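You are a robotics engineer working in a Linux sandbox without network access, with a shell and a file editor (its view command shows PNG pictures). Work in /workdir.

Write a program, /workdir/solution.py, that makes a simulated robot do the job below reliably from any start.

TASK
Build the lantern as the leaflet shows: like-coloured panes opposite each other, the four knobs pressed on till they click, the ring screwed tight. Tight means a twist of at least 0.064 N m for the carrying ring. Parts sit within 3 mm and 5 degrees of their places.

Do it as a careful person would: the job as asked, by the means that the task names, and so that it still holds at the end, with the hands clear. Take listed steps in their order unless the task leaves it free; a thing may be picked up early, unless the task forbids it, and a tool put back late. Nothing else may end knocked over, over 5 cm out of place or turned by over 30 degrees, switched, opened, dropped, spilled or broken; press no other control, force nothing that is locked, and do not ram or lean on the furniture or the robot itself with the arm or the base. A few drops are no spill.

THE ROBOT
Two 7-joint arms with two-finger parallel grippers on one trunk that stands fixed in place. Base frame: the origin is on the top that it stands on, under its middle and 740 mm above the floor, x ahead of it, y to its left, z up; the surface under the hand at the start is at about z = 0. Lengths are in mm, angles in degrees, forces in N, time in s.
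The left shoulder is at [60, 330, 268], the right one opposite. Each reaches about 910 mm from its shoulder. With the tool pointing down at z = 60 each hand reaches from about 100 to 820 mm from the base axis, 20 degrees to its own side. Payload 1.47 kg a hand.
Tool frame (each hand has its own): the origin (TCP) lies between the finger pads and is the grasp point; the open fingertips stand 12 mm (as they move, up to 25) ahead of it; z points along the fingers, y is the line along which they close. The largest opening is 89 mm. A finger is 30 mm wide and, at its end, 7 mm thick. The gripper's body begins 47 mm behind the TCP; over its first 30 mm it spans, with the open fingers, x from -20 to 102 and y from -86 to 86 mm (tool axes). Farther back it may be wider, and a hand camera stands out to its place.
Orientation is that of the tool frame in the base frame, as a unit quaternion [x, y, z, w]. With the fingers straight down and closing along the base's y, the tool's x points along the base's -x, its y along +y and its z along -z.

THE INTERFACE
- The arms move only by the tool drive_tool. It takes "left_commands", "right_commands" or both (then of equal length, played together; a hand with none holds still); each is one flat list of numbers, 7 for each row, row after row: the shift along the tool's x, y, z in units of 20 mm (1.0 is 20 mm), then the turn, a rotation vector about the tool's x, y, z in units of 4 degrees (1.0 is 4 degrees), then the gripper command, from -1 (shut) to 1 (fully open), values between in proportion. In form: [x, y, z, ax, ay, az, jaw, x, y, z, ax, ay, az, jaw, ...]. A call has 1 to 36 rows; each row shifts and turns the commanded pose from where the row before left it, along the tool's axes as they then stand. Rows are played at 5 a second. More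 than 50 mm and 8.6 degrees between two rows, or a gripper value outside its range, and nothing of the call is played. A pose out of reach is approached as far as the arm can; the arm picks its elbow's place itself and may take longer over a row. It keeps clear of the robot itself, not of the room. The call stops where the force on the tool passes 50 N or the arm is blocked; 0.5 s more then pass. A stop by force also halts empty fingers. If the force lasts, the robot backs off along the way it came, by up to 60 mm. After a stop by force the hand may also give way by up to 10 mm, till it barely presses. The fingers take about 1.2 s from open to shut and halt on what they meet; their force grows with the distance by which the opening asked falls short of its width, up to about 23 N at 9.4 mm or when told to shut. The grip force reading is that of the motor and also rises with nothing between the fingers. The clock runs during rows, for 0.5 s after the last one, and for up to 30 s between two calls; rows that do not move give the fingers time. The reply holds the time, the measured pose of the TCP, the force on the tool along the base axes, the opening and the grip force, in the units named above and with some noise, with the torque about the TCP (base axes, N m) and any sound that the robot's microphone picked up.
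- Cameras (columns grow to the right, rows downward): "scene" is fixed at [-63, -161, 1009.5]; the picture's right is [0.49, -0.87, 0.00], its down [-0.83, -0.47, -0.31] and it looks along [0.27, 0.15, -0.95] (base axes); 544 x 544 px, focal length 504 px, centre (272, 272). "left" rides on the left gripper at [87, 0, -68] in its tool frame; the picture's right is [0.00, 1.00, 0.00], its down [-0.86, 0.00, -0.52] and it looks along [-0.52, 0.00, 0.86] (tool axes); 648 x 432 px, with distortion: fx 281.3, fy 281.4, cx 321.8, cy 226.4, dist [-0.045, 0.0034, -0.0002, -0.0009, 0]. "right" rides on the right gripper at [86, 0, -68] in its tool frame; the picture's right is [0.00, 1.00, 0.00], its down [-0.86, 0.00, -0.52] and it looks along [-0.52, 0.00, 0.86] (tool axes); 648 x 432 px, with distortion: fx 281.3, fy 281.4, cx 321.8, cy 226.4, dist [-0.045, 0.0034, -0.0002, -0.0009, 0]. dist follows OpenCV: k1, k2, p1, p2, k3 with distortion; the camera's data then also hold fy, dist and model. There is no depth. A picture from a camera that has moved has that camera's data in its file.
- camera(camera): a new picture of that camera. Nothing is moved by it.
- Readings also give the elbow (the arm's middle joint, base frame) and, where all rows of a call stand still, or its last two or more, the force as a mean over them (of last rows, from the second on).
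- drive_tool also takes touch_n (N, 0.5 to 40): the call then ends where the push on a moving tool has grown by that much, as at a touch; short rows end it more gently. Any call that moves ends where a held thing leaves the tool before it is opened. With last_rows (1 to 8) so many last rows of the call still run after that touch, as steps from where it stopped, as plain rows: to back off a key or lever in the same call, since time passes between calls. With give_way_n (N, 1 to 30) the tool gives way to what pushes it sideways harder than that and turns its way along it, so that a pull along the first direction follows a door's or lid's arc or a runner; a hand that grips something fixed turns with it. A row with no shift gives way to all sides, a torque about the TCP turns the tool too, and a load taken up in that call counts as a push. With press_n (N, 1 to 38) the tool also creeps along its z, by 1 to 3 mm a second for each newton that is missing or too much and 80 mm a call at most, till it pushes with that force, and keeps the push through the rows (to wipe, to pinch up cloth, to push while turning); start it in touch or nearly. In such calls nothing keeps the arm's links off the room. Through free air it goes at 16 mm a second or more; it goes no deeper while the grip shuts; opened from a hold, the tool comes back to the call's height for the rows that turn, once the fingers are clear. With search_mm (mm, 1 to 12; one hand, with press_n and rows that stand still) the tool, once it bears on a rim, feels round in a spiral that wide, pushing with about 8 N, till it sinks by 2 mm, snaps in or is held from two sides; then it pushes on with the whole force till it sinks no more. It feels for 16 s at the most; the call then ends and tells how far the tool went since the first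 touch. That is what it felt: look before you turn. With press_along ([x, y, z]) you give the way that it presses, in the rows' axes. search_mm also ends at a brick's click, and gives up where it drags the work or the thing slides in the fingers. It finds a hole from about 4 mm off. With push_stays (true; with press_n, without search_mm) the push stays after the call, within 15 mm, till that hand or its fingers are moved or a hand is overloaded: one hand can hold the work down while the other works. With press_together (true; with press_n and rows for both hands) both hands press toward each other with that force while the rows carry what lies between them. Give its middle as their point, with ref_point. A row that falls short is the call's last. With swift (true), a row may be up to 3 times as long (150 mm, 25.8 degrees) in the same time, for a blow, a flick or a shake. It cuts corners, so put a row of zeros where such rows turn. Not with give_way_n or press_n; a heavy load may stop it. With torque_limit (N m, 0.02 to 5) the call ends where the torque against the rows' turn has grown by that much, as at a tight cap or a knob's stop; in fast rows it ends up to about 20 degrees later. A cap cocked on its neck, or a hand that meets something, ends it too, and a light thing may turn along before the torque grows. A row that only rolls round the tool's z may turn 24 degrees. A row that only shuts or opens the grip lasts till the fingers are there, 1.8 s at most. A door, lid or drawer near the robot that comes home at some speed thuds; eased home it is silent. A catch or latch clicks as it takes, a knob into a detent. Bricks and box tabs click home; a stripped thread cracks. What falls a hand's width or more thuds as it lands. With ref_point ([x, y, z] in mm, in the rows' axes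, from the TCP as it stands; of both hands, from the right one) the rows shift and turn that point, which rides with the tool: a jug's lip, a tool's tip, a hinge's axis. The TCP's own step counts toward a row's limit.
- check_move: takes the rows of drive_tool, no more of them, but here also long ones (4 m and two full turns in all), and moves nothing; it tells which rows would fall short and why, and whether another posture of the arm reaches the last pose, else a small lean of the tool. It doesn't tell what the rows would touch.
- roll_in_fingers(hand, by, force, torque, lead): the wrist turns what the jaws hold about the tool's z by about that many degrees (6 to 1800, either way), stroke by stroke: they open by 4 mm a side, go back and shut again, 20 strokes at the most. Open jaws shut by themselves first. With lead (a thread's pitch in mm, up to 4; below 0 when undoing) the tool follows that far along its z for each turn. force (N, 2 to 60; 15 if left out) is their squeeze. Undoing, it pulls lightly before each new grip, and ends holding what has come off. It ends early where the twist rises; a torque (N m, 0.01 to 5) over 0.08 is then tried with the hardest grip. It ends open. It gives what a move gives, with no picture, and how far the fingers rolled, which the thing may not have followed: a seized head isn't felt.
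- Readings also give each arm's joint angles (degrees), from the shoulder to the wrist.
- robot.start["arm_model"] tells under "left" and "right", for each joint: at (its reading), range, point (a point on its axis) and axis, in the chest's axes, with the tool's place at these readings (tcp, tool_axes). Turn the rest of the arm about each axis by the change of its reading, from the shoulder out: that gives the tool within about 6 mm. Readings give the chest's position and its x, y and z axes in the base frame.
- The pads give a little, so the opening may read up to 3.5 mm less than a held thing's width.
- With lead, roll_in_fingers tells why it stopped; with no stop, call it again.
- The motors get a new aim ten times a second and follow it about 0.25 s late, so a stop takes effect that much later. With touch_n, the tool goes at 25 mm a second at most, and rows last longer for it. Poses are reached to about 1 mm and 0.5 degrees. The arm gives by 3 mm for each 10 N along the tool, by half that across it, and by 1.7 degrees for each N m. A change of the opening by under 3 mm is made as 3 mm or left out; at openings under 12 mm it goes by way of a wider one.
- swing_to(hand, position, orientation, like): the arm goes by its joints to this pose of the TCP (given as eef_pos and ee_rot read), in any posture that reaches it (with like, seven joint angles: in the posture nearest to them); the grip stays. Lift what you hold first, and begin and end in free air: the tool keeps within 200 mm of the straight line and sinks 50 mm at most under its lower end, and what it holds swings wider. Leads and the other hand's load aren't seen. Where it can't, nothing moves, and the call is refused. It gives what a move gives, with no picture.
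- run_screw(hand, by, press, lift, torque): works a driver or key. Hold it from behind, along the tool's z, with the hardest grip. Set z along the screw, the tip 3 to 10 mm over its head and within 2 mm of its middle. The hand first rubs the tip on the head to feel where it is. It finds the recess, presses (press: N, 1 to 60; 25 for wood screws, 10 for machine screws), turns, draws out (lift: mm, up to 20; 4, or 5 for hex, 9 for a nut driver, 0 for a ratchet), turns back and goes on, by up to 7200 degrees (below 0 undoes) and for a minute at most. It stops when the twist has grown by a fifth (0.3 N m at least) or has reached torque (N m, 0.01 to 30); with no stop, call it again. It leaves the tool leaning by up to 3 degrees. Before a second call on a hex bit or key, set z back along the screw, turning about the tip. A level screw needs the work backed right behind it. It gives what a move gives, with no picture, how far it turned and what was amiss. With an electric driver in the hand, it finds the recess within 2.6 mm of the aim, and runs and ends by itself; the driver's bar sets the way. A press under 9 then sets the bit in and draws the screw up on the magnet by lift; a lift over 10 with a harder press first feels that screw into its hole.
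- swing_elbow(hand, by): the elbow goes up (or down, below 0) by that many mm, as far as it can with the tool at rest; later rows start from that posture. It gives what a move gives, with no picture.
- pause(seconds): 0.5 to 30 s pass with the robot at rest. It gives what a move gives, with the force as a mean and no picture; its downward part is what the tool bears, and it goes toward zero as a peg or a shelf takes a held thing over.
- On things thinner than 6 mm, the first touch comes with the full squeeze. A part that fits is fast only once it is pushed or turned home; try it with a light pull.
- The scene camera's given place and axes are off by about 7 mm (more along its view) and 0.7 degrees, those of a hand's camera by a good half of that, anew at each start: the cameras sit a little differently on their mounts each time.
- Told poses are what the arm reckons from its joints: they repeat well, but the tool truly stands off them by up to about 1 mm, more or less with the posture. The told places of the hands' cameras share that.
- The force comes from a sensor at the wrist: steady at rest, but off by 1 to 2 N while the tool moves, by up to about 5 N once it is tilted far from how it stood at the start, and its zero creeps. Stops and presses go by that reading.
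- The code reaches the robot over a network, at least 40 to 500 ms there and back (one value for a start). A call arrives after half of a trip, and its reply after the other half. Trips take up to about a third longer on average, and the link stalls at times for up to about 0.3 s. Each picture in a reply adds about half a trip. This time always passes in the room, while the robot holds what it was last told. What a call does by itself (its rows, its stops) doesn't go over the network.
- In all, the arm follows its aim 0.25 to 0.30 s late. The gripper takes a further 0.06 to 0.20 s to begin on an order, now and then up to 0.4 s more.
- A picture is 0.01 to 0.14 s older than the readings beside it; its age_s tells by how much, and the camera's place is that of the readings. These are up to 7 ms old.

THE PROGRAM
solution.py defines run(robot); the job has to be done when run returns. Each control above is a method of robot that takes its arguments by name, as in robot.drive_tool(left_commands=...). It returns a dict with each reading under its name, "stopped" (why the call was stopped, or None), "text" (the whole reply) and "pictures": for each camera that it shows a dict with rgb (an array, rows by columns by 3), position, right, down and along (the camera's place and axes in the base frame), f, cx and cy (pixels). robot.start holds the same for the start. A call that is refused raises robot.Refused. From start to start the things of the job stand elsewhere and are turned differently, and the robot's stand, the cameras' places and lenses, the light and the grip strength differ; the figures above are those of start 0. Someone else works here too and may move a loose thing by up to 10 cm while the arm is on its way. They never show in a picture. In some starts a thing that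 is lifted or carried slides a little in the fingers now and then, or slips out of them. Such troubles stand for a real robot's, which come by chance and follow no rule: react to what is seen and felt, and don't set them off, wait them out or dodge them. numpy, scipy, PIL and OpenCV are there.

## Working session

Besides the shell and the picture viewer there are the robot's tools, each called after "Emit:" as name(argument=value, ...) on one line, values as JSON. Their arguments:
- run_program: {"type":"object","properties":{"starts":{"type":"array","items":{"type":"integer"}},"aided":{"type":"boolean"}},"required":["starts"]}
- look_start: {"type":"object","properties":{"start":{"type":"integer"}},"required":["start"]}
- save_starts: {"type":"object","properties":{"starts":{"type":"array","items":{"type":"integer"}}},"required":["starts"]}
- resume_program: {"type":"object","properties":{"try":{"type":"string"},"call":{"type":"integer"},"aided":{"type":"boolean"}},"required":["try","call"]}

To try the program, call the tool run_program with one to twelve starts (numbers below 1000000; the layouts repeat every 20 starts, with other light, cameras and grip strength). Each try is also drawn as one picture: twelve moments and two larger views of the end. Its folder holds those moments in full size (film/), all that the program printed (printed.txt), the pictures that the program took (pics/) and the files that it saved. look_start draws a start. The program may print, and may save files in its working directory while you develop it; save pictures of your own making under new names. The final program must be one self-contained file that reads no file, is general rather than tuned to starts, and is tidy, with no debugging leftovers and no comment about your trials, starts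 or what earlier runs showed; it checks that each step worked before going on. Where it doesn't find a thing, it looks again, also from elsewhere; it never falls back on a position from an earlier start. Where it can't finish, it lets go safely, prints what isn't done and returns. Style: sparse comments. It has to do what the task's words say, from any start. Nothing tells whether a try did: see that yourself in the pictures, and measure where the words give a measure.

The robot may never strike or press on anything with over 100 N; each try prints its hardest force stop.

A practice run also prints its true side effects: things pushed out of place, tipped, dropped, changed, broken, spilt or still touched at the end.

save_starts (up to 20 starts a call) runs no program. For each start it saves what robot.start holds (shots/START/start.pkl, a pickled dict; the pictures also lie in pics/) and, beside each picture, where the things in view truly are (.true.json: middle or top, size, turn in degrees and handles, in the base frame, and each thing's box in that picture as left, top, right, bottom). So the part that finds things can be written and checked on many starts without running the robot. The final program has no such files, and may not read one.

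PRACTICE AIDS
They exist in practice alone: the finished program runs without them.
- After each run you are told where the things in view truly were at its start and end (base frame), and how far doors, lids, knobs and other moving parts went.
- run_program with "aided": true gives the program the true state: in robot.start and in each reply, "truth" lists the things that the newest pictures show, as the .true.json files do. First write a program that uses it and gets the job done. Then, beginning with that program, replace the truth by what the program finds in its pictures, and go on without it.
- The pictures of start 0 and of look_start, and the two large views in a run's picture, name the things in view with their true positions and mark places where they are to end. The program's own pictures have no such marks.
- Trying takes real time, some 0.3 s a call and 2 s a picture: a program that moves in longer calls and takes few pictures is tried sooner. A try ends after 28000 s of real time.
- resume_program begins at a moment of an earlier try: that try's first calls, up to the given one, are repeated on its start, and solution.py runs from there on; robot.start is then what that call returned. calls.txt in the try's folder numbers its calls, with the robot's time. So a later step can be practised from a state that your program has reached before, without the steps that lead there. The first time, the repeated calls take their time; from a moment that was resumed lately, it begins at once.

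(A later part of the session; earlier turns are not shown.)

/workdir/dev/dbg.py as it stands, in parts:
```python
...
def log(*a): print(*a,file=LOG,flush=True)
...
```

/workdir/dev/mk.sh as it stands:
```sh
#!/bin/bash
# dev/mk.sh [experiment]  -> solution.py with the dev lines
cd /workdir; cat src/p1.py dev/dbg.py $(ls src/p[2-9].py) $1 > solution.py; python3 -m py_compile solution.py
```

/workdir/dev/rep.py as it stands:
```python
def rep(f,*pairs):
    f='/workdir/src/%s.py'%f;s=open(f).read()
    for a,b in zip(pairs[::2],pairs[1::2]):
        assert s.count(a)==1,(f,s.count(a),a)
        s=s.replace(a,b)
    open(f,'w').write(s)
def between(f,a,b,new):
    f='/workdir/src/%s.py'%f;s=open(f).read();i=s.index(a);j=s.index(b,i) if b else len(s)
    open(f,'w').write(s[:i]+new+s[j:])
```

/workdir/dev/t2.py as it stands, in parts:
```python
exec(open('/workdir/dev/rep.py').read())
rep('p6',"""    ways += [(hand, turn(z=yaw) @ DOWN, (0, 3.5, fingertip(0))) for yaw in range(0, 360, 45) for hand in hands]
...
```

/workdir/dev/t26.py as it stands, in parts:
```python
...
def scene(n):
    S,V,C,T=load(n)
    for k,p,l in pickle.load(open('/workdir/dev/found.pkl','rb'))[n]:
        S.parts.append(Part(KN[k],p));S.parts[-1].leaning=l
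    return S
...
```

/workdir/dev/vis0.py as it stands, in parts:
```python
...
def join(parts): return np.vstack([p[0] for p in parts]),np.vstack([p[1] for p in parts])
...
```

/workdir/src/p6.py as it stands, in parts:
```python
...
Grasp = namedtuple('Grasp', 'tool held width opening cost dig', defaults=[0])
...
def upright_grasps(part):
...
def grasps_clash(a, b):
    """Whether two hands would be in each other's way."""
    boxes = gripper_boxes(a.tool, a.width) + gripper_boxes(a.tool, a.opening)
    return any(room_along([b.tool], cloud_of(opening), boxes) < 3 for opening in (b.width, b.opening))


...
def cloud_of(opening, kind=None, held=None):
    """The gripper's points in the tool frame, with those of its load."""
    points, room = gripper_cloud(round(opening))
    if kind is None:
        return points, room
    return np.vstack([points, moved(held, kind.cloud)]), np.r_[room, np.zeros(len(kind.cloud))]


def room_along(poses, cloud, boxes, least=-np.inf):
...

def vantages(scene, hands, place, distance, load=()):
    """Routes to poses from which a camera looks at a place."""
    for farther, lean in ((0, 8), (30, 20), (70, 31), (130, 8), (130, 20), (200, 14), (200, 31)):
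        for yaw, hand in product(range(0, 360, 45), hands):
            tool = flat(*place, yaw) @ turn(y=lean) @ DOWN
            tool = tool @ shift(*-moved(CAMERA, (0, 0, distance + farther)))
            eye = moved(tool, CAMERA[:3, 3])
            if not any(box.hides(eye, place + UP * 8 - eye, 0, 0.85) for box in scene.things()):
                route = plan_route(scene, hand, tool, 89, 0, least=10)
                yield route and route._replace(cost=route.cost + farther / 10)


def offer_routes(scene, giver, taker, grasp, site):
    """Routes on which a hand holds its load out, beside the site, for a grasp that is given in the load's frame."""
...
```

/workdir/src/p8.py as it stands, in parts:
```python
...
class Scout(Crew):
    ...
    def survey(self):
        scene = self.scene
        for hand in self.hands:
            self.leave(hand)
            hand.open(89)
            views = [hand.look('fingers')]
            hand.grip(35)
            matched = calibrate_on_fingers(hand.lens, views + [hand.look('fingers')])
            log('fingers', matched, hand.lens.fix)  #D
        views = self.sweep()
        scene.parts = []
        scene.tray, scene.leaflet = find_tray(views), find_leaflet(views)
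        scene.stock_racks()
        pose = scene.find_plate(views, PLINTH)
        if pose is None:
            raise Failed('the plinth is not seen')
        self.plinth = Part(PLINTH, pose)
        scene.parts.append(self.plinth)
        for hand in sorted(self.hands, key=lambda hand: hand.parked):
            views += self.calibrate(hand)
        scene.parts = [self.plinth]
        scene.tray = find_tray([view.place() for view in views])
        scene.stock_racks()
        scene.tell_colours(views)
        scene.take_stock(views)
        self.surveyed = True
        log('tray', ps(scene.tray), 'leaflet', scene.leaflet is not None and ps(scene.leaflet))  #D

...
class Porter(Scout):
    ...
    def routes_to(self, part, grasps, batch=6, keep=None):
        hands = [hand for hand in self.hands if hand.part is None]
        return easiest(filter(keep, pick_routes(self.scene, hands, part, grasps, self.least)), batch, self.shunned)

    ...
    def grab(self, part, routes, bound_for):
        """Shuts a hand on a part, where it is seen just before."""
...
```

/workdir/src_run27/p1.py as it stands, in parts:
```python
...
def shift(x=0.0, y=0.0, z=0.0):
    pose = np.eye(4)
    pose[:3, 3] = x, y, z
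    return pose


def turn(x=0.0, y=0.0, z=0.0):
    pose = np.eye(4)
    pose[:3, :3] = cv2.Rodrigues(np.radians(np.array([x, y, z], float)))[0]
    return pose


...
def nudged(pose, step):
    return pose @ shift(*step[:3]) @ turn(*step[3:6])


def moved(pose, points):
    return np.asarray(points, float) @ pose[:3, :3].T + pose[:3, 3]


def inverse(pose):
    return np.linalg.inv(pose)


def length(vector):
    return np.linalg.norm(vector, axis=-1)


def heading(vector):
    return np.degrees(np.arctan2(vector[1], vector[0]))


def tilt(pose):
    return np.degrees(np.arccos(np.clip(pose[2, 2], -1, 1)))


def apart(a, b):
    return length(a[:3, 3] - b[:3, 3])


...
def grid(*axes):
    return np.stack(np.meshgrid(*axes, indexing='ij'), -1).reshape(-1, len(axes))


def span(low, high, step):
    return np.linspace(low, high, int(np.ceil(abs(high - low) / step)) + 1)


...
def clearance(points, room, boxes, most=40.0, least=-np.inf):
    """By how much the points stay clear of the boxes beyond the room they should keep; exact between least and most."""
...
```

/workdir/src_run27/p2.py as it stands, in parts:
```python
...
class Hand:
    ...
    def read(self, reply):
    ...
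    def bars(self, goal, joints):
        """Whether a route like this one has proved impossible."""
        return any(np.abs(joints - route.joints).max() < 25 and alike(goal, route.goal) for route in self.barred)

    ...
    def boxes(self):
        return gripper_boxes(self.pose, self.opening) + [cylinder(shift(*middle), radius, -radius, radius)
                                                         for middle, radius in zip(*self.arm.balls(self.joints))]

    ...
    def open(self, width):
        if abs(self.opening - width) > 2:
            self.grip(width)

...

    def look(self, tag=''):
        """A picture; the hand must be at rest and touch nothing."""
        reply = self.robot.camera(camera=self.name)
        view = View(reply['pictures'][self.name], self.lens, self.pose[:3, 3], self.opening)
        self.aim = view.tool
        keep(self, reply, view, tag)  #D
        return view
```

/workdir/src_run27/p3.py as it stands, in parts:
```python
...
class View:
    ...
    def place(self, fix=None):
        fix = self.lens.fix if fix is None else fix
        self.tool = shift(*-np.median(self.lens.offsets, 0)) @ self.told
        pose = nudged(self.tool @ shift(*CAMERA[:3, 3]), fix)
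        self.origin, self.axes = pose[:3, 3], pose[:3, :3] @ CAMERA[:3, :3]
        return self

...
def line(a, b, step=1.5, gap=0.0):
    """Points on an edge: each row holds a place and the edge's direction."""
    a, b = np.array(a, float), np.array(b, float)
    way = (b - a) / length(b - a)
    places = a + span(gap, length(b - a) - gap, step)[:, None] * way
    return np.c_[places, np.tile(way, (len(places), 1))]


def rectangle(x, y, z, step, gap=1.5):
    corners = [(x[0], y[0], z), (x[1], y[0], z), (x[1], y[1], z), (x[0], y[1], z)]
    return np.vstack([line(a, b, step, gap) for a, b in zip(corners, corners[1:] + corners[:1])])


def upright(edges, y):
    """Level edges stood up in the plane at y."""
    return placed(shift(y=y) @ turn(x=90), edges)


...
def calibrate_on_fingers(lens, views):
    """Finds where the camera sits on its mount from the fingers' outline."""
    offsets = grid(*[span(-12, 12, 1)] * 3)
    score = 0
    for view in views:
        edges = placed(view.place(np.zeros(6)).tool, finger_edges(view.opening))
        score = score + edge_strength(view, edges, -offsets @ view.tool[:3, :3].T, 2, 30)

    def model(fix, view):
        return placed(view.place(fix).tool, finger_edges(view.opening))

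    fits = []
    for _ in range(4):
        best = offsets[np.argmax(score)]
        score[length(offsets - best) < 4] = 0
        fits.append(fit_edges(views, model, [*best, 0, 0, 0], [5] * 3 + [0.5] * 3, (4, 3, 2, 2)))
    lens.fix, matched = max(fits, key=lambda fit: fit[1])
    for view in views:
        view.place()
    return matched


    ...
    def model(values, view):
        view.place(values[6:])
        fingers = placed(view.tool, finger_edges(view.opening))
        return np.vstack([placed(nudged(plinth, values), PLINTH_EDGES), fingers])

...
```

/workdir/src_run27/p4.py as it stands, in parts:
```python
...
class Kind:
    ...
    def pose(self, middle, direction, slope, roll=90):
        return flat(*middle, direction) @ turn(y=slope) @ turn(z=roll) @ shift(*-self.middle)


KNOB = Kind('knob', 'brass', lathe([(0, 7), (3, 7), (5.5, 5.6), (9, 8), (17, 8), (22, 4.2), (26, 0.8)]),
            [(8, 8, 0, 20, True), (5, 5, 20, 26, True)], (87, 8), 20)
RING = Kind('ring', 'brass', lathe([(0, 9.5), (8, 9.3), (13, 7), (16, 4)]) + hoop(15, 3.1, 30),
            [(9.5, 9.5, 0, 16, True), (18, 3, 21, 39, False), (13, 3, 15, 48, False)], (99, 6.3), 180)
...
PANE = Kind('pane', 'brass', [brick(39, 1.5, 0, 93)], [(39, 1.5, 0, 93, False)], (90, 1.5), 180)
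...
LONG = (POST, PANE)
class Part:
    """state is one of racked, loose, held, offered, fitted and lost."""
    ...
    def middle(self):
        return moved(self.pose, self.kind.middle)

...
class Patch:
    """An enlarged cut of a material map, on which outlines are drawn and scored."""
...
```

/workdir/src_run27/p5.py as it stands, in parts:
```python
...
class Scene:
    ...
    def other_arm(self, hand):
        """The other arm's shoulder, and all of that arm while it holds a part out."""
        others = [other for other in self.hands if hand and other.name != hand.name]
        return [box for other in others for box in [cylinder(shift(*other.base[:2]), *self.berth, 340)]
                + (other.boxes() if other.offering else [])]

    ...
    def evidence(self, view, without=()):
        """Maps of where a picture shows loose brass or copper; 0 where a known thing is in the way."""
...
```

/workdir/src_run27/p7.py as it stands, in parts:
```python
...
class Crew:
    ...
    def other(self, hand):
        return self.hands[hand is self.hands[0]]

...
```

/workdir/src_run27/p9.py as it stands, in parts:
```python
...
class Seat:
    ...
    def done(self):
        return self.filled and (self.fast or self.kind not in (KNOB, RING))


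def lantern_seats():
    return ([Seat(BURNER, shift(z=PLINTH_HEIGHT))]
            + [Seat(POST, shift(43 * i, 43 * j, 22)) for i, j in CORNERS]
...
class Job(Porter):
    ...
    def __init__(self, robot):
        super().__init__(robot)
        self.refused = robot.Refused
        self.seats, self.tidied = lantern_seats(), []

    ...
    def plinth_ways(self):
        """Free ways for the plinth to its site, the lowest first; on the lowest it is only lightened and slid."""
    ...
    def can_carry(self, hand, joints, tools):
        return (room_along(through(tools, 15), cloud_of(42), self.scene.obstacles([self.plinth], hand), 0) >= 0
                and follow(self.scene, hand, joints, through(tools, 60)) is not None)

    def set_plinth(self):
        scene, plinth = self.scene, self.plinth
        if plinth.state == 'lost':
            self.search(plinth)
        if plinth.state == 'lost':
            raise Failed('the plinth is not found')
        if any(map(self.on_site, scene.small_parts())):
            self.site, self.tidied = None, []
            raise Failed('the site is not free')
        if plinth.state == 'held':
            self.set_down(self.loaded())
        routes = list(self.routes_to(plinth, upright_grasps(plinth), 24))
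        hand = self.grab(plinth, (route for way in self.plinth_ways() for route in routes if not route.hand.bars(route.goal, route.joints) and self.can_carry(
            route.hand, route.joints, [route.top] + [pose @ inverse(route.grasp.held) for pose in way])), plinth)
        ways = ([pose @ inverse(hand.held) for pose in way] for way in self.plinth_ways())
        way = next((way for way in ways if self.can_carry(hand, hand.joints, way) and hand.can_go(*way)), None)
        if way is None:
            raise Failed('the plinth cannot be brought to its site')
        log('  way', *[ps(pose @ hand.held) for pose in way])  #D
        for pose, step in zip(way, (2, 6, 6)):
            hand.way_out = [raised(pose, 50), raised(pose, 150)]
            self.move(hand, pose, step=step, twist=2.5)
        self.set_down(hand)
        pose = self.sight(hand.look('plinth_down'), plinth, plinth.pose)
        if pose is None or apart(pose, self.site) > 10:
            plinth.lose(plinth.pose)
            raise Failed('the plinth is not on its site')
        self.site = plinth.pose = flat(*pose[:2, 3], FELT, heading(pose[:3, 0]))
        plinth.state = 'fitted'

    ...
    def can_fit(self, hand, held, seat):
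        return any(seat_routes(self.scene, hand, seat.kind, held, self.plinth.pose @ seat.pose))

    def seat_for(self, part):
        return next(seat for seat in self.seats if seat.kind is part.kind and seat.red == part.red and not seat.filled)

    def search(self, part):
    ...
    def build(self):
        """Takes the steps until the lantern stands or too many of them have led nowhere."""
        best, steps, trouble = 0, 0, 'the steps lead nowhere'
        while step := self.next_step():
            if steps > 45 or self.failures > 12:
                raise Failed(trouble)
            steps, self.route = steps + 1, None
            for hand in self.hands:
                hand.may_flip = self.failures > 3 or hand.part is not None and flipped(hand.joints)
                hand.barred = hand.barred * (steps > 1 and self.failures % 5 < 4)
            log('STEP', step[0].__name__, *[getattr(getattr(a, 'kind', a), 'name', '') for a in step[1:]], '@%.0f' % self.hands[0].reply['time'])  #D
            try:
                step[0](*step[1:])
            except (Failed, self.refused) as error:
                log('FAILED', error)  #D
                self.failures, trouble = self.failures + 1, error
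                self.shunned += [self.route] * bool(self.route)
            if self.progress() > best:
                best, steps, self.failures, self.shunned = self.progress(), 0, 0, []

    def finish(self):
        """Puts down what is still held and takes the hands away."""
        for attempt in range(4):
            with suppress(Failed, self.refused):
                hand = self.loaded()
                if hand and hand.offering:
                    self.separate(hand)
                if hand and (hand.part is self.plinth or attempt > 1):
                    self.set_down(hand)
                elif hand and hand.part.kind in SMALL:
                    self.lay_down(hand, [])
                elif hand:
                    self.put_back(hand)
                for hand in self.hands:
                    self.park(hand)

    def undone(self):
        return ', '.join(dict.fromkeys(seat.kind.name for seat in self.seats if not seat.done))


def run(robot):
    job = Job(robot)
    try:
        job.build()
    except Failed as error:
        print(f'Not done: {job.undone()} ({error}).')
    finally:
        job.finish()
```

```bash
cd /workdir; cat src/p4.py; python3 -m pyflakes --version; python3 -m pycodestyle --version; python3 -m black --version
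```

```text
# ---------------------------------------------------------------- loose parts and their outlines

def lathe(profile):
    return [np.vstack([circle(r0, z0), circle(r1, z1)]) for (z0, r0), (z1, r1) in zip(profile, profile[1:])]


def brick(x, y, low, high):
    return grid((-x, x), (-y, y), (low, high))


def hoop(radius, tube, height):
    ball = np.vstack([circle(tube, 0, 8), circle(tube, 0, 8)[:, [0, 2, 1]], circle(tube, 0, 8)[:, [2, 0, 1]]])
    knots = circle(radius, 0, 12)[:, [0, 2, 1]] + (0, 0, height)
    return [np.vstack([a + ball, b + ball]) for a, b in zip(knots, np.roll(knots, 1, 0))]


class Kind:
    """A sort of part.

    pieces: convex pieces of its outline; solids: (half x, half y, low, high, round) for keeping clear;
    lying: the tilt of its axis and the height of its middle where it lies flat;
    period: the turn about its axis after which it looks the same.
    """

    def __init__(self, name, material, pieces, solids, lying, period):
        self.name, self.material, self.solids, self.lying, self.period = name, material, solids, lying, period
        self.symmetric = period < 90
        self.points = np.vstack(pieces)
        self.cuts = np.cumsum([0] + [len(piece) for piece in pieces])
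        self.half = np.ptp(self.points, axis=0) / 2
        self.middle = np.array([0, 0, self.half[2]])
        self.cloud = np.vstack([self.points] + [grid(span(-x, x, 14), span(-y, y, 14), span(low, high, 14))
                                                for x, y, low, high, rounded in solids if not rounded and x > 6])

    def pose(self, middle, direction, slope, roll=90):
        return flat(*middle, direction) @ turn(y=slope) @ turn(z=roll) @ shift(*-self.middle)


KNOB = Kind('knob', 'brass', lathe([(0, 7), (3, 7), (5.5, 5.6), (9, 8), (17, 8), (22, 4.2), (26, 0.8)]),
            [(8, 8, 0, 20, True), (5, 5, 20, 26, True)], (87, 8), 20)
RING = Kind('ring', 'brass', lathe([(0, 9.5), (8, 9.3), (13, 7), (16, 4)]) + hoop(15, 3.1, 30),
            [(9.5, 9.5, 0, 16, True), (18, 3, 21, 39, False), (13, 3, 15, 48, False)], (99, 6.3), 180)
BURNER = Kind('burner', 'copper',
              lathe([(32, 2), (30, 21), (20, 20.3), (14.5, 17.8), (11, 14), (8.5, 11), (5, 15), (0, 14.7)]),
              [(16, 16, 0, 12, True), (21, 21, 12, 32, True)], (76, 18.5), 20)
POST = Kind('post', 'brass', [brick(5, 5, 0, 16), brick(7, 7, 16, 111)] + lathe([(111, 3), (124, 1.5)]),
            [(5, 5, 0, 16, False), (7, 7, 16, 111, False), (3, 3, 111, 124, True)], (90, 7), 90)
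PANE = Kind('pane', 'brass', [brick(39, 1.5, 0, 93)], [(39, 1.5, 0, 93, False)], (90, 1.5), 180)
ROOF = Kind('roof', 'brass', [brick(56, 56, 0, 3)] + lathe([(3, 34), (18, 32), (38, 11), (54, 12), (65, 2.5)]),
            [(56, 56, 0, 3, False), (34, 34, 3, 26, True), (25, 25, 26, 37, True), (12, 12, 37, 54, True),
             (2.5, 2.5, 54, 65, True)], (0, 32.5), 90)
PLINTH = Kind('plinth', 'brass', [brick(64, 64, 0, 24), brick(56, 56, 24, 38)] + lathe([(38, 21), (43, 21)]),
              [(64, 64, 0, 24, False), (56, 56, 24, 38, False), (21, 21, 38, 43, True)], (0, 21.5), 90)
LANTERN = Kind('lantern', 'brass', [brick(64, 64, 0, 197)],
               [(64, 64, 0, 24, False), (56, 56, 24, 162, False), (25, 25, 162, 197, True)], (0, 98), 90)
SMALL = (KNOB, RING, BURNER)
LONG = (POST, PANE)


class Part:
    """state is one of racked, loose, held, offered, fitted and lost."""

    def __init__(self, kind, pose, score=0.0, state='loose'):
        self.kind, self.pose, self.score, self.state = kind, pose, score, state
        self.home, self.misses = pose, 0
        self.leaning = self.inspected = self.handy = self.sought = self.red = False

    def lose(self, near):
        self.pose, self.state = near, 'lost'
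        self.leaning = self.inspected = self.handy = self.sought = False

    def locate(self, pose):
        self.pose, self.state, self.inspected = pose, 'loose', True
        if self.kind in LONG and tilt(pose) < 9 and length(self.middle[:2] - self.home[:2, 3]) < 5 and self.middle[2] < 86 - 18 * (self.kind is PANE):
            self.pose, self.state = self.home, 'racked'

    @property
    def upright(self):
        return tilt(self.pose) < (40 if self.kind is BURNER else 12)

    @property
    def middle(self):
        return moved(self.pose, self.kind.middle)

    def boxes(self):
        return [Box(self.pose, (-x, x), (-y, y), (low, high), x * rounded) for x, y, low, high, rounded in self.kind.solids]


class Patch:
    """An enlarged cut of a material map, on which outlines are drawn and scored."""
    ZOOM = 3

    def __init__(self, view, kind, middle, values, room=16):
        self.view, self.kind = view, kind
        scale = view.focal[0] / max(30, (middle - view.origin) @ view.axes[:, 2])
        self.area = (self.ZOOM * scale) ** -2
        size = int(min(200, (length(kind.half) + room) * scale))
        self.corner = np.round(view.project(middle)) - size
        warp = np.c_[np.eye(2) / self.ZOOM, self.corner]
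        self.values = cv2.warpAffine(values, warp, (2 * size * self.ZOOM,) * 2,
                                     flags=cv2.INTER_LINEAR | cv2.WARP_INVERSE_MAP)

    def outline(self, pose):
        pixels = (self.view.project(moved(pose, self.kind.points)) - self.corner) * self.ZOOM
        pixels = (pixels.clip(-2000, 2000) * 16).astype(np.int32)
        mask = np.zeros(self.values.shape, np.uint8)
        # A standing burner's wall mirrors the ground: only its top counts.
        cuts = self.kind.cuts[:2] if self.kind is BURNER and pose[2, 2] > 0.95 else self.kind.cuts
        for first, last in zip(cuts, cuts[1:]):
            cv2.fillConvexPoly(mask, cv2.convexHull(pixels[first:last]), 1, cv2.LINE_8, 4)
        return mask

    def score(self, pose):
        mask = self.outline(pose)
        return cv2.mean(self.values, mask)[0] * cv2.countNonZero(mask) * self.area

    def slide(self, pose):
        """The pose shifted, on its level, to where its outline fits best."""
        mask = self.outline(pose)
        x, y, width, height = cv2.boundingRect(mask)
        if not width:
            return pose, 0.0
        match = cv2.matchTemplate(self.values[::2, ::2].copy(),
                                  mask[y:y + height:2, x:x + width:2].astype(np.float32), cv2.TM_CCORR)
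        _, best, _, at = cv2.minMaxLoc(match)
        middle = moved(pose, self.kind.middle)
        pixel = self.view.project(middle) + (2 * np.array(at) - (x, y)) / self.ZOOM
        return shift(*(self.view.on_level(pixel, middle[2])[0] - middle)) @ pose, 4 * best * self.area

    def shown(self, pose):
        """How much of the outline the picture tells anything about, up to 1."""
        return cv2.mean(np.abs(self.values), self.outline(pose))[0]

    def fill(self, pose):
        """How wholly the outline is filled with the material where it can be seen, up to 1."""
        return cv2.mean(self.values, self.outline(pose))[0] / max(0.35, self.shown(pose))

    def contrast(self, pose):
        """How much more of the material lies inside the outline than around it, from 0 to 2."""
        mask = self.outline(pose)
        width = 2 * int(3 / np.sqrt(self.area)) + 1
        around = cv2.dilate(mask, np.ones((width, width), np.uint8)) - mask
        return cv2.mean(self.values, mask)[0] - cv2.mean(self.values, around)[0]


def fit_outline(patches, posed, count, stiffness=0.0):
    """The pose posed(step) whose outline fits best; a unit step should move it by about a millimetre."""
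    def misfit(step):
        return np.sum(stiffness * step ** 2) - np.mean([patch.score(posed(step)) for patch in patches])

    best = np.zeros(count)
    for size in (2.0, 0.8):
        simplex = best + np.vstack([np.zeros(count), np.eye(count) * size])
        found = minimize(misfit, best, method='Nelder-Mead',
                         options={'initial_simplex': simplex, 'xatol': size / 10, 'fatol': 1, 'maxfev': 40 * count})
        best = found.x
    return Part(patches[0].kind, posed(best), -found.fun)


def refine(patches, pose, free):
    """Fits the outline: on its level only, or free in all directions."""
    kind = patches[0].kind
    middle = moved(pose, kind.middle)
    swing = np.degrees(1 / kind.half[2])
    level_axis = turn(z=heading(pose[:3, 2]))[:3, 1]

    def posed(step):
        x, y, yaw, z, lean, roll = np.r_[step, np.zeros(6 - len(step))]
        about = flat(x, y, z, yaw * swing) @ turn(*level_axis * lean * swing)
        return shift(*middle) @ about @ shift(*-middle) @ pose @ turn(z=6 * roll)

    return fit_outline(patches, posed, (5 if kind.symmetric else 6) if free else 3)


def hunt(fields, kind, places):
    """The pose at which a post or a pane best explains each picture's maps of brass and glass, by a random search."""
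    rng = np.random.default_rng(len(places))
    if kind is POST:
        sketch = grid([0], [0], span(-58, 58, 5))
    else:
        sketch = np.vstack([upright(rectangle((-35, 35), (-43.5, 43.5), 0, 12), 0)[:, :3], grid(span(-26, 26, 13), [0], span(-35, 35, 12))])
    layers = ((kind is PANE) & (np.abs(sketch) < (30, 1, 40)).all(1)).astype(int)

    def values(points, blur):
        return [view.sample(cv2.GaussianBlur(field, (0, 0), blur), view.project(points)) for view, field in fields.items()]

    def scores(middles, turns, blur):
        points, total = sketch @ turns.transpose(0, 2, 1) + middles[:, None], 0
        for view, seen in zip(fields, values(points, blur)):
            rays = np.einsum('ni,nij->nj', middles - view.origin, turns)
            area = (length(rays[:, :2]) if kind is POST else np.abs(rays[:, 1])) / length(rays)
            total = total + (0.3 + 0.7 * area) * seen[:, np.arange(len(layers)), layers].mean(1)
        return total - 0.1 * (kind.half[1] - 2 - points[..., 2].min(1)).clip(0)

    density = np.sum(values(places[:len(places) // 100 * 100].reshape(-1, 100, 3), 3), 0)[..., layers[-1]].ravel() ** 6.0 + 1e-9
    middles = places[rng.choice(len(density), 20000, p=density.astype(float) / density.sum(dtype=float))]
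    turns = Rotation.random(len(middles), rng).as_matrix()
    best = np.argsort(-scores(middles, turns, 4))
    for size, count in zip(np.geomspace(9, 1.2, 18), np.geomspace(200, 12, 18).astype(int)):
        tries = 3000 // count
        parents, sizes = np.repeat(best[:count], tries), np.tile(np.linspace(0, 1.3 * size, tries), count)
        steps = rng.normal(size=(len(parents), 6)) * sizes[:, None] * ((0.6, 0.6, 2, 1, 1, 0) if kind is POST else 1)
        middles = middles[parents] + np.einsum('nij,nj->ni', turns[parents], steps[:, :3])
        turns = turns[parents] @ Rotation.from_rotvec(steps[:, 3:], degrees=True).as_matrix()
        score = scores(middles, turns, max(3 if kind is POST else 1.5, 0.45 * size)).reshape(count, tries)
        best = (np.arange(count) * tries + score.argmax(1))[np.argsort(-score.max(1))]
    pose = shift(*middles[best[0]])
    pose[:3, :3] = turns[best[0]]
    return pose @ shift(*-kind.middle)


def facing_edges(view, kind, pose, boxes):
    """The edges of a post or a pane that a picture shows."""
    eye = moved(inverse(pose), view.origin) - kind.middle
    edges = [placed(turn(z=yaw), POST_FACE if kind is POST else PANE_FACE) for yaw in range(0, 360, kind.period)
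             if eye @ turn(z=yaw)[:3, 1] > 0.25 * length(eye)]
    edges = np.vstack([np.zeros((0, 6))] + edges + [POST_TOP_EDGES] * int(kind is POST and eye[2] > 0.7 * length(eye)))
    return edges[view.shows(moved(pose, edges[:, :3]), boxes)]


def fit_faces(views, kind, pose, boxes, spread):
    """Fits a post or a pane to the pictures, turning it about its middle; also gives the share of edges matched."""
    edges = {view: facing_edges(view, kind, pose, boxes) for view in views}
    views = [view for view in views if len(edges[view]) > 30]
    if not views:
        return pose, 0.0

    def posed(step):
        return nudged(pose @ shift(*kind.middle), step) @ shift(*-kind.middle)

    step, matched = fit_edges(views, lambda step, view: placed(posed(step), edges[view]), np.zeros(6), spread, (4, 3, 2, 2))
    return posed(step), matched


def seek_standing(views, near, boxes):
    """As fit_faces, for a post that may stand upright near a pose: on the tray, the rack or the plinth, or in a hole."""
    start = flat(*near[:2, 3], 24, heading(near[:3, 0]))
    offsets = grid(span(-20, 20, 1), span(-20, 20, 1), np.array([12, 16, 32, 50]) - 24)
    edges = {view: placed(start, facing_edges(view, POST, start, boxes)) for view in views}
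    score = sum(edge_strength(view, edges[view], offsets, 1, 25) for view in views if len(edges[view]))
    start = shift(*offsets[np.argmax(score)]) @ start
    fits = [fit_faces(views, POST, start @ turn(z=roll), boxes, [2, 2, 1, 0.3, 0.3, 8]) for roll in range(0, 90, 15)]
    return max(fits, key=lambda fit: fit[1])


def fit_long(views, kind, pose, boxes):
    """As fit_faces, from a rough pose in which a post may be rolled or the wrong way round."""
    starts, steep = [pose], kind is POST and abs(pose[2, 2]) > 0.7
    if kind is POST:
        ways = product((0, 180), [0], (-3, 3))
        if steep:
            ways = product(np.array([0, -6, 6]) + 180 * (pose[2, 2] < 0), (0, -6, 6), (-5, 3))
        ends = [pose @ shift(z=62 + slide) @ turn(x=x) @ turn(y=y) @ shift(z=-62) for x, y, slide in ways]
        starts = [end @ turn(z=roll) for end in ends for roll in range(0, 90, 18)]
    fits = [fit_faces(views, kind, start, boxes, [3, 3, 4, 3, 3, 8]) for start in starts]
    return max(fits + [seek_standing(views, pose, boxes)] if steep else fits, key=lambda fit: fit[1])


def fit_crosswise(view, kind, held):
    """As fit_faces, for a post or a pane that may have shifted and swung between the fingers."""
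    closing = np.abs(held[1, :3])
    starts = [view.tool @ shift(x, 0, z + 20) @ turn(y=swing) @ shift(z=-20) @ held for x, z, swing in grid((0, -4, 4), (0, -3, 3), (0, -6, 6))]
    fits = [fit_faces([view], kind, start, (), np.r_[4 - 3.7 * closing, 0.3 + 4 * closing]) for start in starts]
    return max(fits, key=lambda fit: fit[1])


def merit(part):
    """A fit's score, less for a knob that would rest on its tip, which is rare."""
    return part.score * (0.88 if part.kind is KNOB and tilt(part.pose) > 120 else 1)


def guesses(patch, place, level, leaning):
    """Poses of a part near a place, the best fitting first: lying or standing, or else leaning on something."""
    kind = patch.kind
    slope, height = kind.lying
    if not leaning:
        rests = [(slope, 0, height, 360), (0, 0, kind.half[2], kind.period)] + [(134, 0, 10.5, 360)] * (kind is KNOB)
    elif kind.symmetric:
        rests = [(slope + lean, 0, height + 2, 360) for lean in (22, -22)]
    else:
        rests = [(slope + lean, roll, height + 7, 360) for lean, roll in ((20, -30), (20, 30), (10, -55), (10, 55), (-20, 0))]
    poses = [kind.pose((*place[:2], level + height), direction, slope, 90 + roll)
             for slope, roll, height, most in rests for direction in range(0, most, 20)]
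    return sorted((Part(kind, *patch.slide(pose)) for pose in poses), key=merit, reverse=True)
python3.13: No module named pyflakes
python3.13: No module named pycodestyle
python3.13: No module named black
```

```bash
cd /workdir; cat > dev/final.py <<'EOF'
import re,glob,sys,ast
text=''.join(open(f).read().rstrip('\n')+'\n\n\n' for f in sorted(glob.glob('/workdir/src/p[1-9].py'))).rstrip('\n')+'\n'
lines=[l for l in text.split('\n') if not l.rstrip().endswith('#D')]
text='\n'.join(lines)
text=re.sub(r"\.look\('[a-z_]*'( \+ [a-z.]*)?\)",".look()",text).replace("def look(self, tag=''):","def look(self):")
text=re.sub(r'\n{4,}','\n\n\n',text)
out=sys.argv[1] if len(sys.argv)>1 else '/workdir/final.py'
open(out,'w').write(text)
tree=ast.parse(text)
# unused names
names=[n.id for n in ast.walk(tree) if isinstance(n,ast.Name) and isinstance(n.ctx,ast.Load)]+[n.attr for n in ast.walk(tree) if isinstance(n,ast.Attribute) and isinstance(n.ctx,ast.Load)]
S=set(names)
for n in ast.walk(tree):
    if isinstance(n,(ast.FunctionDef,ast.ClassDef)) and n.name not in S and not n.name.startswith('__') and n.name!='run': print('unused def',n.name)
    if isinstance(n,ast.alias) and (n.asname or n.name) not in S: print('unused import',n.name)
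    if isinstance(n,ast.Attribute) and isinstance(n.ctx,ast.Store) and n.attr not in S: print('unused attr',n.attr,n.lineno)
    if isinstance(n,ast.FunctionDef):
        L={m.id for m in ast.walk(n) if isinstance(m,ast.Name) and isinstance(m.ctx,ast.Load)}
        for m in ast.walk(n):
            if isinstance(m,ast.Name) and isinstance(m.ctx,ast.Store) and m.id not in L and m.id!='_': print('unused var',n.name,m.id,m.lineno)
        for a in n.args.args:
            if a.arg not in L and a.arg!='self': print('unused arg',n.name,a.arg,n.lineno)
for n in tree.body:
    if isinstance(n,ast.Assign):
        for m in ast.walk(n):
            if isinstance(m,ast.Name) and isinstance(m.ctx,ast.Store) and m.id not in S: print('unused global',m.id)
import builtins
stored={n.id for n in ast.walk(tree) if isinstance(n,ast.Name) and isinstance(n.ctx,ast.Store)}|{n.name for n in ast.walk(tree) if isinstance(n,(ast.FunctionDef,ast.ClassDef,ast.ExceptHandler))}|{n.arg for n in ast.walk(tree) if isinstance(n,ast.arg)}|{n.asname or n.name for n in ast.walk(tree) if isinstance(n,ast.alias)}
for n in ast.walk(tree):
    if isinstance(n,ast.Name) and n.id not in stored and not hasattr(builtins,n.id): print('undefined',n.id,n.lineno)
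L=text.split('\n');print(len(L),'lines; >120:',sum(len(l)>120 for l in L),'>130:',sum(len(l)>130 for l in L),'>140:',sum(len(l)>140 for l in L), 'comments',sum(l.strip().startswith('#') for l in L))
EOF
python3 dev/final.py; awk 'length>130{print FILENAME":"FNR": "$0}' src/p*.py | grep -v '#D$' | cut -c1-200
```

```text
unused arg vantages load 1611
unused var survey matched 1874
2567 lines; >120: 73 >130: 22 >140: 7 comments 29
src/p2.py:68:         middles = [elbow] + [wrist + forearm * share for share in span(1, 0, 0.2)] + [(wrist + tail) / 2, tail, tail + 40 * tools[:, :3, 2]]
src/p3.py:254:     line((5 * x, 5, 3), (5 * x, 5, 13), 1), line((2.6 * x, 7, 108), (6.4 * x, 7, 108), 1), line((2.7 * x, 0, 114), (2.7 * x, 0, 119), 1))])
src/p3.py:258:     (4.6, 0.2, 3.5, 0.4, 0.4, 0.5), (5, 5, 5, 2, 11, 1), (7, 2.6, 6.4, 16, 16, 0.4), (7, 7, 7, 17, 26, 1), (5, 0.2, 1.2, 16, 16, 0.3))]
src/p4.py:74:         if self.kind in LONG and tilt(pose) < 9 and length(self.middle[:2] - self.home[:2, 3]) < 5 and self.middle[2] < 86 - 18 * (self.kind is PANE):
src/p4.py:181:         sketch = np.vstack([upright(rectangle((-35, 35), (-43.5, 43.5), 0, 12), 0)[:, :3], grid(span(-26, 26, 13), [0], span(-35, 35, 12))])
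src/p4.py:262:     starts = [view.tool @ shift(x, 0, z + 20) @ turn(y=swing) @ shift(z=-20) @ held for x, z, swing in grid((0, -4, 4), (0, -3, 3), (0, -6, 6))]
src/p5.py:152:         return min(clearance(middles, radii, others, 10), clearance(middles, radii * 0 + 45, self.stand + self.other_arm(hand), 10))
src/p5.py:257:         if part.kind is PANE and (tilt(other) < 45 or tilt(pose) > 45 and length((other - part.pose)[:2, 3]) < length((pose - part.pose)[:2, 3])):
src/p6.py:56:                    skew - half_turn, lean, cant, offset, less, slack) for skew, half_turn, lean, cant, offset, less, slack in ways)
src/p6.py:78:             cost = abs(place - places[0]) / 8 + (depths[0] - depth) * 0.8 + (openings[0] - opening) * 0.7 + 4 * cosine + (angle > 0)
src/p6.py:80:     grasps = [Grasp(tool, inverse(tool), *rest) for tool, *rest in ways if room_along([tool], cloud_of(rest[1]), model.boxes()) > 2]
src/p6.py:81:     return [grasp._replace(cost=grasp.cost + 20 * all(grasps_clash(grasp, other) for other in upright_grasps(model))) for grasp in grasps]
src/p6.py:233:         meeting = ((np.abs(tips[:, 1] + offset[1]) < 0.3 * part.kind.half.max()) & (tips[:, 2] + offset[2] < 1.4 * part.kind.lying[1])).any()
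src/p6.py:327:                 tool = turn(z=direction) @ turn(y=share * (slope - tilt(pose))) @ turn(z=-heading(pose[:3, 2])) @ pose @ inverse(hand.held)
src/p8.py:98:             patch = Patch(view, part.kind, moved(pose, part.kind.middle), self.scene.evidence(view, [part])[part.kind.material], 8)
src/p8.py:122:                 return view.tool @ pivot @ nudged(np.eye(4), [step[0], step[3], step[1], 0, 3 * step[2], 0]) @ inverse(pivot) @ hand.held
src/p8.py:310:         by_top = [grasp._replace(cost=3 * abs(grasp.tool[:3, 1] @ own.tool[:3, 1])) for grasp in upright_grasps(Part(part.kind, np.eye(4)))]
src/p8.py:313:         free = (grasp for grasps in (by_top, others) for grasp in sorted(grasps, key=lambda grasp: grasp.cost) if not grasps_clash(own, grasp))
src/p8.py:314:         routes = (route for grasp in islice(free, 6) for route in islice(offer_routes(self.scene, giver, taker, grasp, self.site), 6))
src/p9.py:114:         hand = self.grab(plinth, (route for way in self.plinth_ways() for route in routes if not route.hand.bars(route.goal, route.joints) and self.can_carry(
src/p9.py:152:                 if seat.kind is part.kind and not seat.filled and seat.red == part.red and apart(part.pose, self.plinth.pose @ seat.pose) < 3:
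src/p9.py:197:             takers = [taker for taker in sorted(self.hands, key=lambda other: other is not hand) if self.can_fit(taker, held, seat)][:1]
```

```bash
cd /workdir; cp -r src src_ctx14a; cat > /tmp/ed.py <<'EOF'
exec(open('dev/rep.py').read())
rep('p2', """        middles = [elbow] + [wrist + forearm * share for share in span(1, 0, 0.2)] + [(wrist + tail) / 2, tail, tail + 40 * tools[:, :3, 2]]
""", """        middles = [elbow] + [wrist + forearm * share for share in span(1, 0, 0.2)]
        middles += [(wrist + tail) / 2, tail, tail + 40 * tools[:, :3, 2]]
""")
rep('p3', """    line((5 * x, 5, 3), (5 * x, 5, 13), 1), line((2.6 * x, 7, 108), (6.4 * x, 7, 108), 1), line((2.7 * x, 0, 114), (2.7 * x, 0, 119), 1))])


POST_MARKS = [np.vstack([line((x, y0 * side, z0), (x, y1 * side, z1), step) for side in (1, -1)]) for x, y0, y1, z0, z1, step in (
    (4.6, 0.2, 3.5, 0.4, 0.4, 0.5), (5, 5, 5, 2, 11, 1), (7, 2.6, 6.4, 16, 16, 0.4), (7, 7, 7, 17, 26, 1), (5, 0.2, 1.2, 16, 16, 0.3))]
""", """    line((5 * x, 5, 3), (5 * x, 5, 13), 1), line((2.6 * x, 7, 108), (6.4 * x, 7, 108), 1),
    line((2.7 * x, 0, 114), (2.7 * x, 0, 119), 1))])
POST_MARKS = [np.vstack([line((x, y0 * side, z0), (x, y1 * side, z1), step) for side in (1, -1)])
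              for x, y0, y1, z0, z1, step in ((4.6, 0.2, 3.5, 0.4, 0.4, 0.5), (5, 5, 5, 2, 11, 1), (7, 2.6, 6.4, 16, 16, 0.4),
                                              (7, 7, 7, 17, 26, 1), (5, 0.2, 1.2, 16, 16, 0.3))]
""", """    lens.fix, matched = max(fits, key=lambda fit: fit[1])
    for view in views:
        view.place()
    return matched
""", """    lens.fix = max(fits, key=lambda fit: fit[1])[0]
    log('fingers', max(fit[1] for fit in fits), lens.fix)  #D
""")
rep('p4', """        if self.kind in LONG and tilt(pose) < 9 and length(self.middle[:2] - self.home[:2, 3]) < 5 and self.middle[2] < 86 - 18 * (self.kind is PANE):
            self.pose, self.state = self.home, 'racked'
""", """        if self.kind in LONG and tilt(pose) < 9 and self.middle[2] < (68 if self.kind is PANE else 86):
            if length(self.middle[:2] - self.home[:2, 3]) < 5:
                self.pose, self.state = self.home, 'racked'
""", """        sketch = np.vstack([upright(rectangle((-35, 35), (-43.5, 43.5), 0, 12), 0)[:, :3], grid(span(-26, 26, 13), [0], span(-35, 35, 12))])
""", """        sketch = np.vstack([upright(rectangle((-35, 35), (-43.5, 43.5), 0, 12), 0)[:, :3],
                            grid(span(-26, 26, 13), [0], span(-35, 35, 12))])
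""", """@ shift(z=-20) @ held for x, z, swing in grid((0, -4, 4), (0, -3, 3), (0, -6, 6))]
""", """@ shift(z=-20) @ held
              for x, z, swing in grid((0, -4, 4), (0, -3, 3), (0, -6, 6))]
""")
rep('p5', """        return min(clearance(middles, radii, others, 10), clearance(middles, radii * 0 + 45, self.stand + self.other_arm(hand), 10))
""", """        return min(clearance(middles, radii, others, 10),
                   clearance(middles, np.full(len(radii), 45), self.stand + self.other_arm(hand), 10))
""", """        if part.kind is PANE and (tilt(other) < 45 or tilt(pose) > 45 and length((other - part.pose)[:2, 3]) < length((pose - part.pose)[:2, 3])):
""", """        nearer = length((other - part.pose)[:2, 3]) < length((pose - part.pose)[:2, 3])
        if part.kind is PANE and (tilt(other) < 45 or tilt(pose) > 45 and nearer):
""")
rep('p6', """                   skew - half_turn, lean, cant, offset, less, slack) for skew, half_turn, lean, cant, offset, less, slack in ways)
""", """                   skew - half_turn, lean, cant, offset, less, slack)
                  for skew, half_turn, lean, cant, offset, less, slack in ways)
""", """            cost = abs(place - places[0]) / 8 + (depths[0] - depth) * 0.8 + (openings[0] - opening) * 0.7 + 4 * cosine + (angle > 0)
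            ways.append((tool, width, opening, cost, 2.7 * (depth < 1)))
    grasps = [Grasp(tool, inverse(tool), *rest) for tool, *rest in ways if room_along([tool], cloud_of(rest[1]), model.boxes()) > 2]
    return [grasp._replace(cost=grasp.cost + 20 * all(grasps_clash(grasp, other) for other in upright_grasps(model))) for grasp in grasps]
""", """            cost = abs(place - places[0]) / 8 + (depths[0] - depth) * 0.8 + (openings[0] - opening) * 0.7
            ways.append((tool, width, opening, cost + 4 * cosine + (angle > 0), 2.7 * (depth < 1)))
    grasps = [Grasp(tool, inverse(tool), *rest) for tool, *rest in ways]
    return [grasp._replace(cost=grasp.cost + 20 * all(grasps_clash(grasp, other) for other in upright_grasps(model)))
            for grasp in grasps if room_along([grasp.tool], cloud_of(grasp.opening), model.boxes()) > 2]
""", """        meeting = ((np.abs(tips[:, 1] + offset[1]) < 0.3 * part.kind.half.max()) & (tips[:, 2] + offset[2] < 1.4 * part.kind.lying[1])).any()
""", """        _, y, z = (tips + offset).T
        meeting = ((np.abs(y) < 0.3 * part.kind.half.max()) & (z < 1.4 * part.kind.lying[1])).any()
""", """                tool = turn(z=direction) @ turn(y=share * (slope - tilt(pose))) @ turn(z=-heading(pose[:3, 2])) @ pose @ inverse(hand.held)
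""", """                change = turn(z=direction) @ turn(y=share * (slope - tilt(pose))) @ turn(z=-heading(pose[:3, 2]))
                tool = change @ pose @ inverse(hand.held)
""", "def vantages(scene, hands, place, distance, load=()):", "def vantages(scene, hands, place, distance):")
rep('p8', """            matched = calibrate_on_fingers(hand.lens, views + [hand.look('fingers')])
            log('fingers', matched, hand.lens.fix)  #D
""", """            calibrate_on_fingers(hand.lens, views + [hand.look('fingers')])
""", """            patch = Patch(view, part.kind, moved(pose, part.kind.middle), self.scene.evidence(view, [part])[part.kind.material], 8)
""", """            values = self.scene.evidence(view, [part])[part.kind.material]
            patch = Patch(view, part.kind, moved(pose, part.kind.middle), values, 8)
""", """                return view.tool @ pivot @ nudged(np.eye(4), [step[0], step[3], step[1], 0, 3 * step[2], 0]) @ inverse(pivot) @ hand.held
""", """                return nudged(view.tool @ pivot, [step[0], step[3], step[1], 0, 3 * step[2], 0]) @ inverse(pivot) @ hand.held
""", """        by_top = [grasp._replace(cost=3 * abs(grasp.tool[:3, 1] @ own.tool[:3, 1])) for grasp in upright_grasps(Part(part.kind, np.eye(4)))]
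""", """        by_top = [grasp._replace(cost=3 * abs(grasp.tool[:3, 1] @ own.tool[:3, 1]))
                  for grasp in upright_grasps(Part(part.kind, np.eye(4)))]
""", """        free = (grasp for grasps in (by_top, others) for grasp in sorted(grasps, key=lambda grasp: grasp.cost) if not grasps_clash(own, grasp))
        routes = (route for grasp in islice(free, 6) for route in islice(offer_routes(self.scene, giver, taker, grasp, self.site), 6))
""", """        free = (grasp for grasps in (by_top, others) for grasp in sorted(grasps, key=lambda grasp: grasp.cost)
                if not grasps_clash(own, grasp))
        routes = (route for grasp in islice(free, 6)
                  for route in islice(offer_routes(self.scene, giver, taker, grasp, self.site), 6))
""")
rep('p9', """        routes = list(self.routes_to(plinth, upright_grasps(plinth), 24))
        hand = self.grab(plinth, (route for way in self.plinth_ways() for route in routes if not route.hand.bars(route.goal, route.joints) and self.can_carry(
            route.hand, route.joints, [route.top] + [pose @ inverse(route.grasp.held) for pose in way])), plinth)
""", """
        def leads_on(route, way):
            tools = [route.top] + [pose @ inverse(route.grasp.held) for pose in way]
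            return not route.hand.bars(route.goal, route.joints) and self.can_carry(route.hand, route.joints, tools)

        routes = list(self.routes_to(plinth, upright_grasps(plinth), 24))
        hand = self.grab(plinth, (route for way in self.plinth_ways() for route in routes if leads_on(route, way)), plinth)
""", """                if seat.kind is part.kind and not seat.filled and seat.red == part.red and apart(part.pose, self.plinth.pose @ seat.pose) < 3:
""", """                if seat.takes(part) and apart(part.pose, self.plinth.pose @ seat.pose) < 3:
""", """        return next(seat for seat in self.seats if seat.kind is part.kind and seat.red == part.red and not seat.filled)
""", """        return next(seat for seat in self.seats if seat.takes(part))
""", """        return self.filled and (self.fast or self.kind not in (KNOB, RING))
""", """        return self.filled and (self.fast or self.kind not in (KNOB, RING))

    def takes(self, part):
        return self.kind is part.kind and self.red == part.red and not self.filled
""", """            takers = [taker for taker in sorted(self.hands, key=lambda other: other is not hand) if self.can_fit(taker, held, seat)][:1]
""", """            takers = [taker for taker in (hand, self.other(hand)) if self.can_fit(taker, held, seat)][:1]
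""", """        self.refused = robot.Refused
""", """        # A fit to a poor picture can also end in a numerical error.
        self.troubles = Failed, robot.Refused, ValueError, LookupError, StopIteration, cv2.error
""", """            except (Failed, self.refused) as error:
                log('FAILED', error)  #D
""", """            except self.troubles as error:
                log('FAILED', error, '' if isinstance(error, Failed) else 'EXC ' + __import__('traceback').format_exc())  #D
""", "with suppress(Failed, self.refused):", "with suppress(*self.troubles):", """    except Failed as error:
        print(f'Not done: {job.undone()} ({error}).')
    finally:
        job.finish()
""", """    except Exception as error:
        print(f'Not done: {job.undone()} ({error}).')
        log('EXC', __import__('traceback').format_exc())  #D
    job.finish()
""")
EOF
python3 /tmp/ed.py; python3 dev/final.py; bash dev/mk.sh; cat dev/lq.sh; grep -n "look(" final.py | head -30
```

```text
2585 lines; >120: 53 >130: 0 >140: 0 comments 30
# dev/lq.sh RUN : the steps only
grep -E '^STEP|^FAILED|^DROP|^  found|verify|leant|pressed' runs/$1/log.txt | sed -E 's/^STEP //; s/ \| yaw [-0-9.]+//; s/ dir [-0-9]+//; s/^FAILED the /!! /; s/^ +verify \[.*\] tilt [0-9.]+ matched/v/; s/ matched / /; s/^ +//' | cut -c1-90 | tr '\n' ';' | sed -E 's/fetch (post|pane) @[0-9]+;mount (post|pane) @[0-9]+;v ([0-9.]+);/[\1 \3]/g'; echo
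380:    def look(self):
1786:        views = [self.approach(sorted(routes, key=cost)).hand.look()]
1793:                views.append(self.approach(sorted(others, key=cost)).hand.look())
1807:                        views.append(self.approach([route]).hand.look())
1879:            views = [hand.look()]
1881:            calibrate_on_fingers(hand.lens, views + [hand.look()])
2014:        for views in (lambda: [hand.look()],
2079:            view = hand.look()
2106:            self.sight_load(hand, hand.look())
2154:        self.sight_load(giver, giver.look())
2167:        self.sight_load(giver, giver.look())
2323:        pose = self.sight(hand.look(), plinth, plinth.pose)
2410:        view = hand.look()
2437:            self.sight_lantern(hand, hand.look())
2481:        view = hand.look()
```

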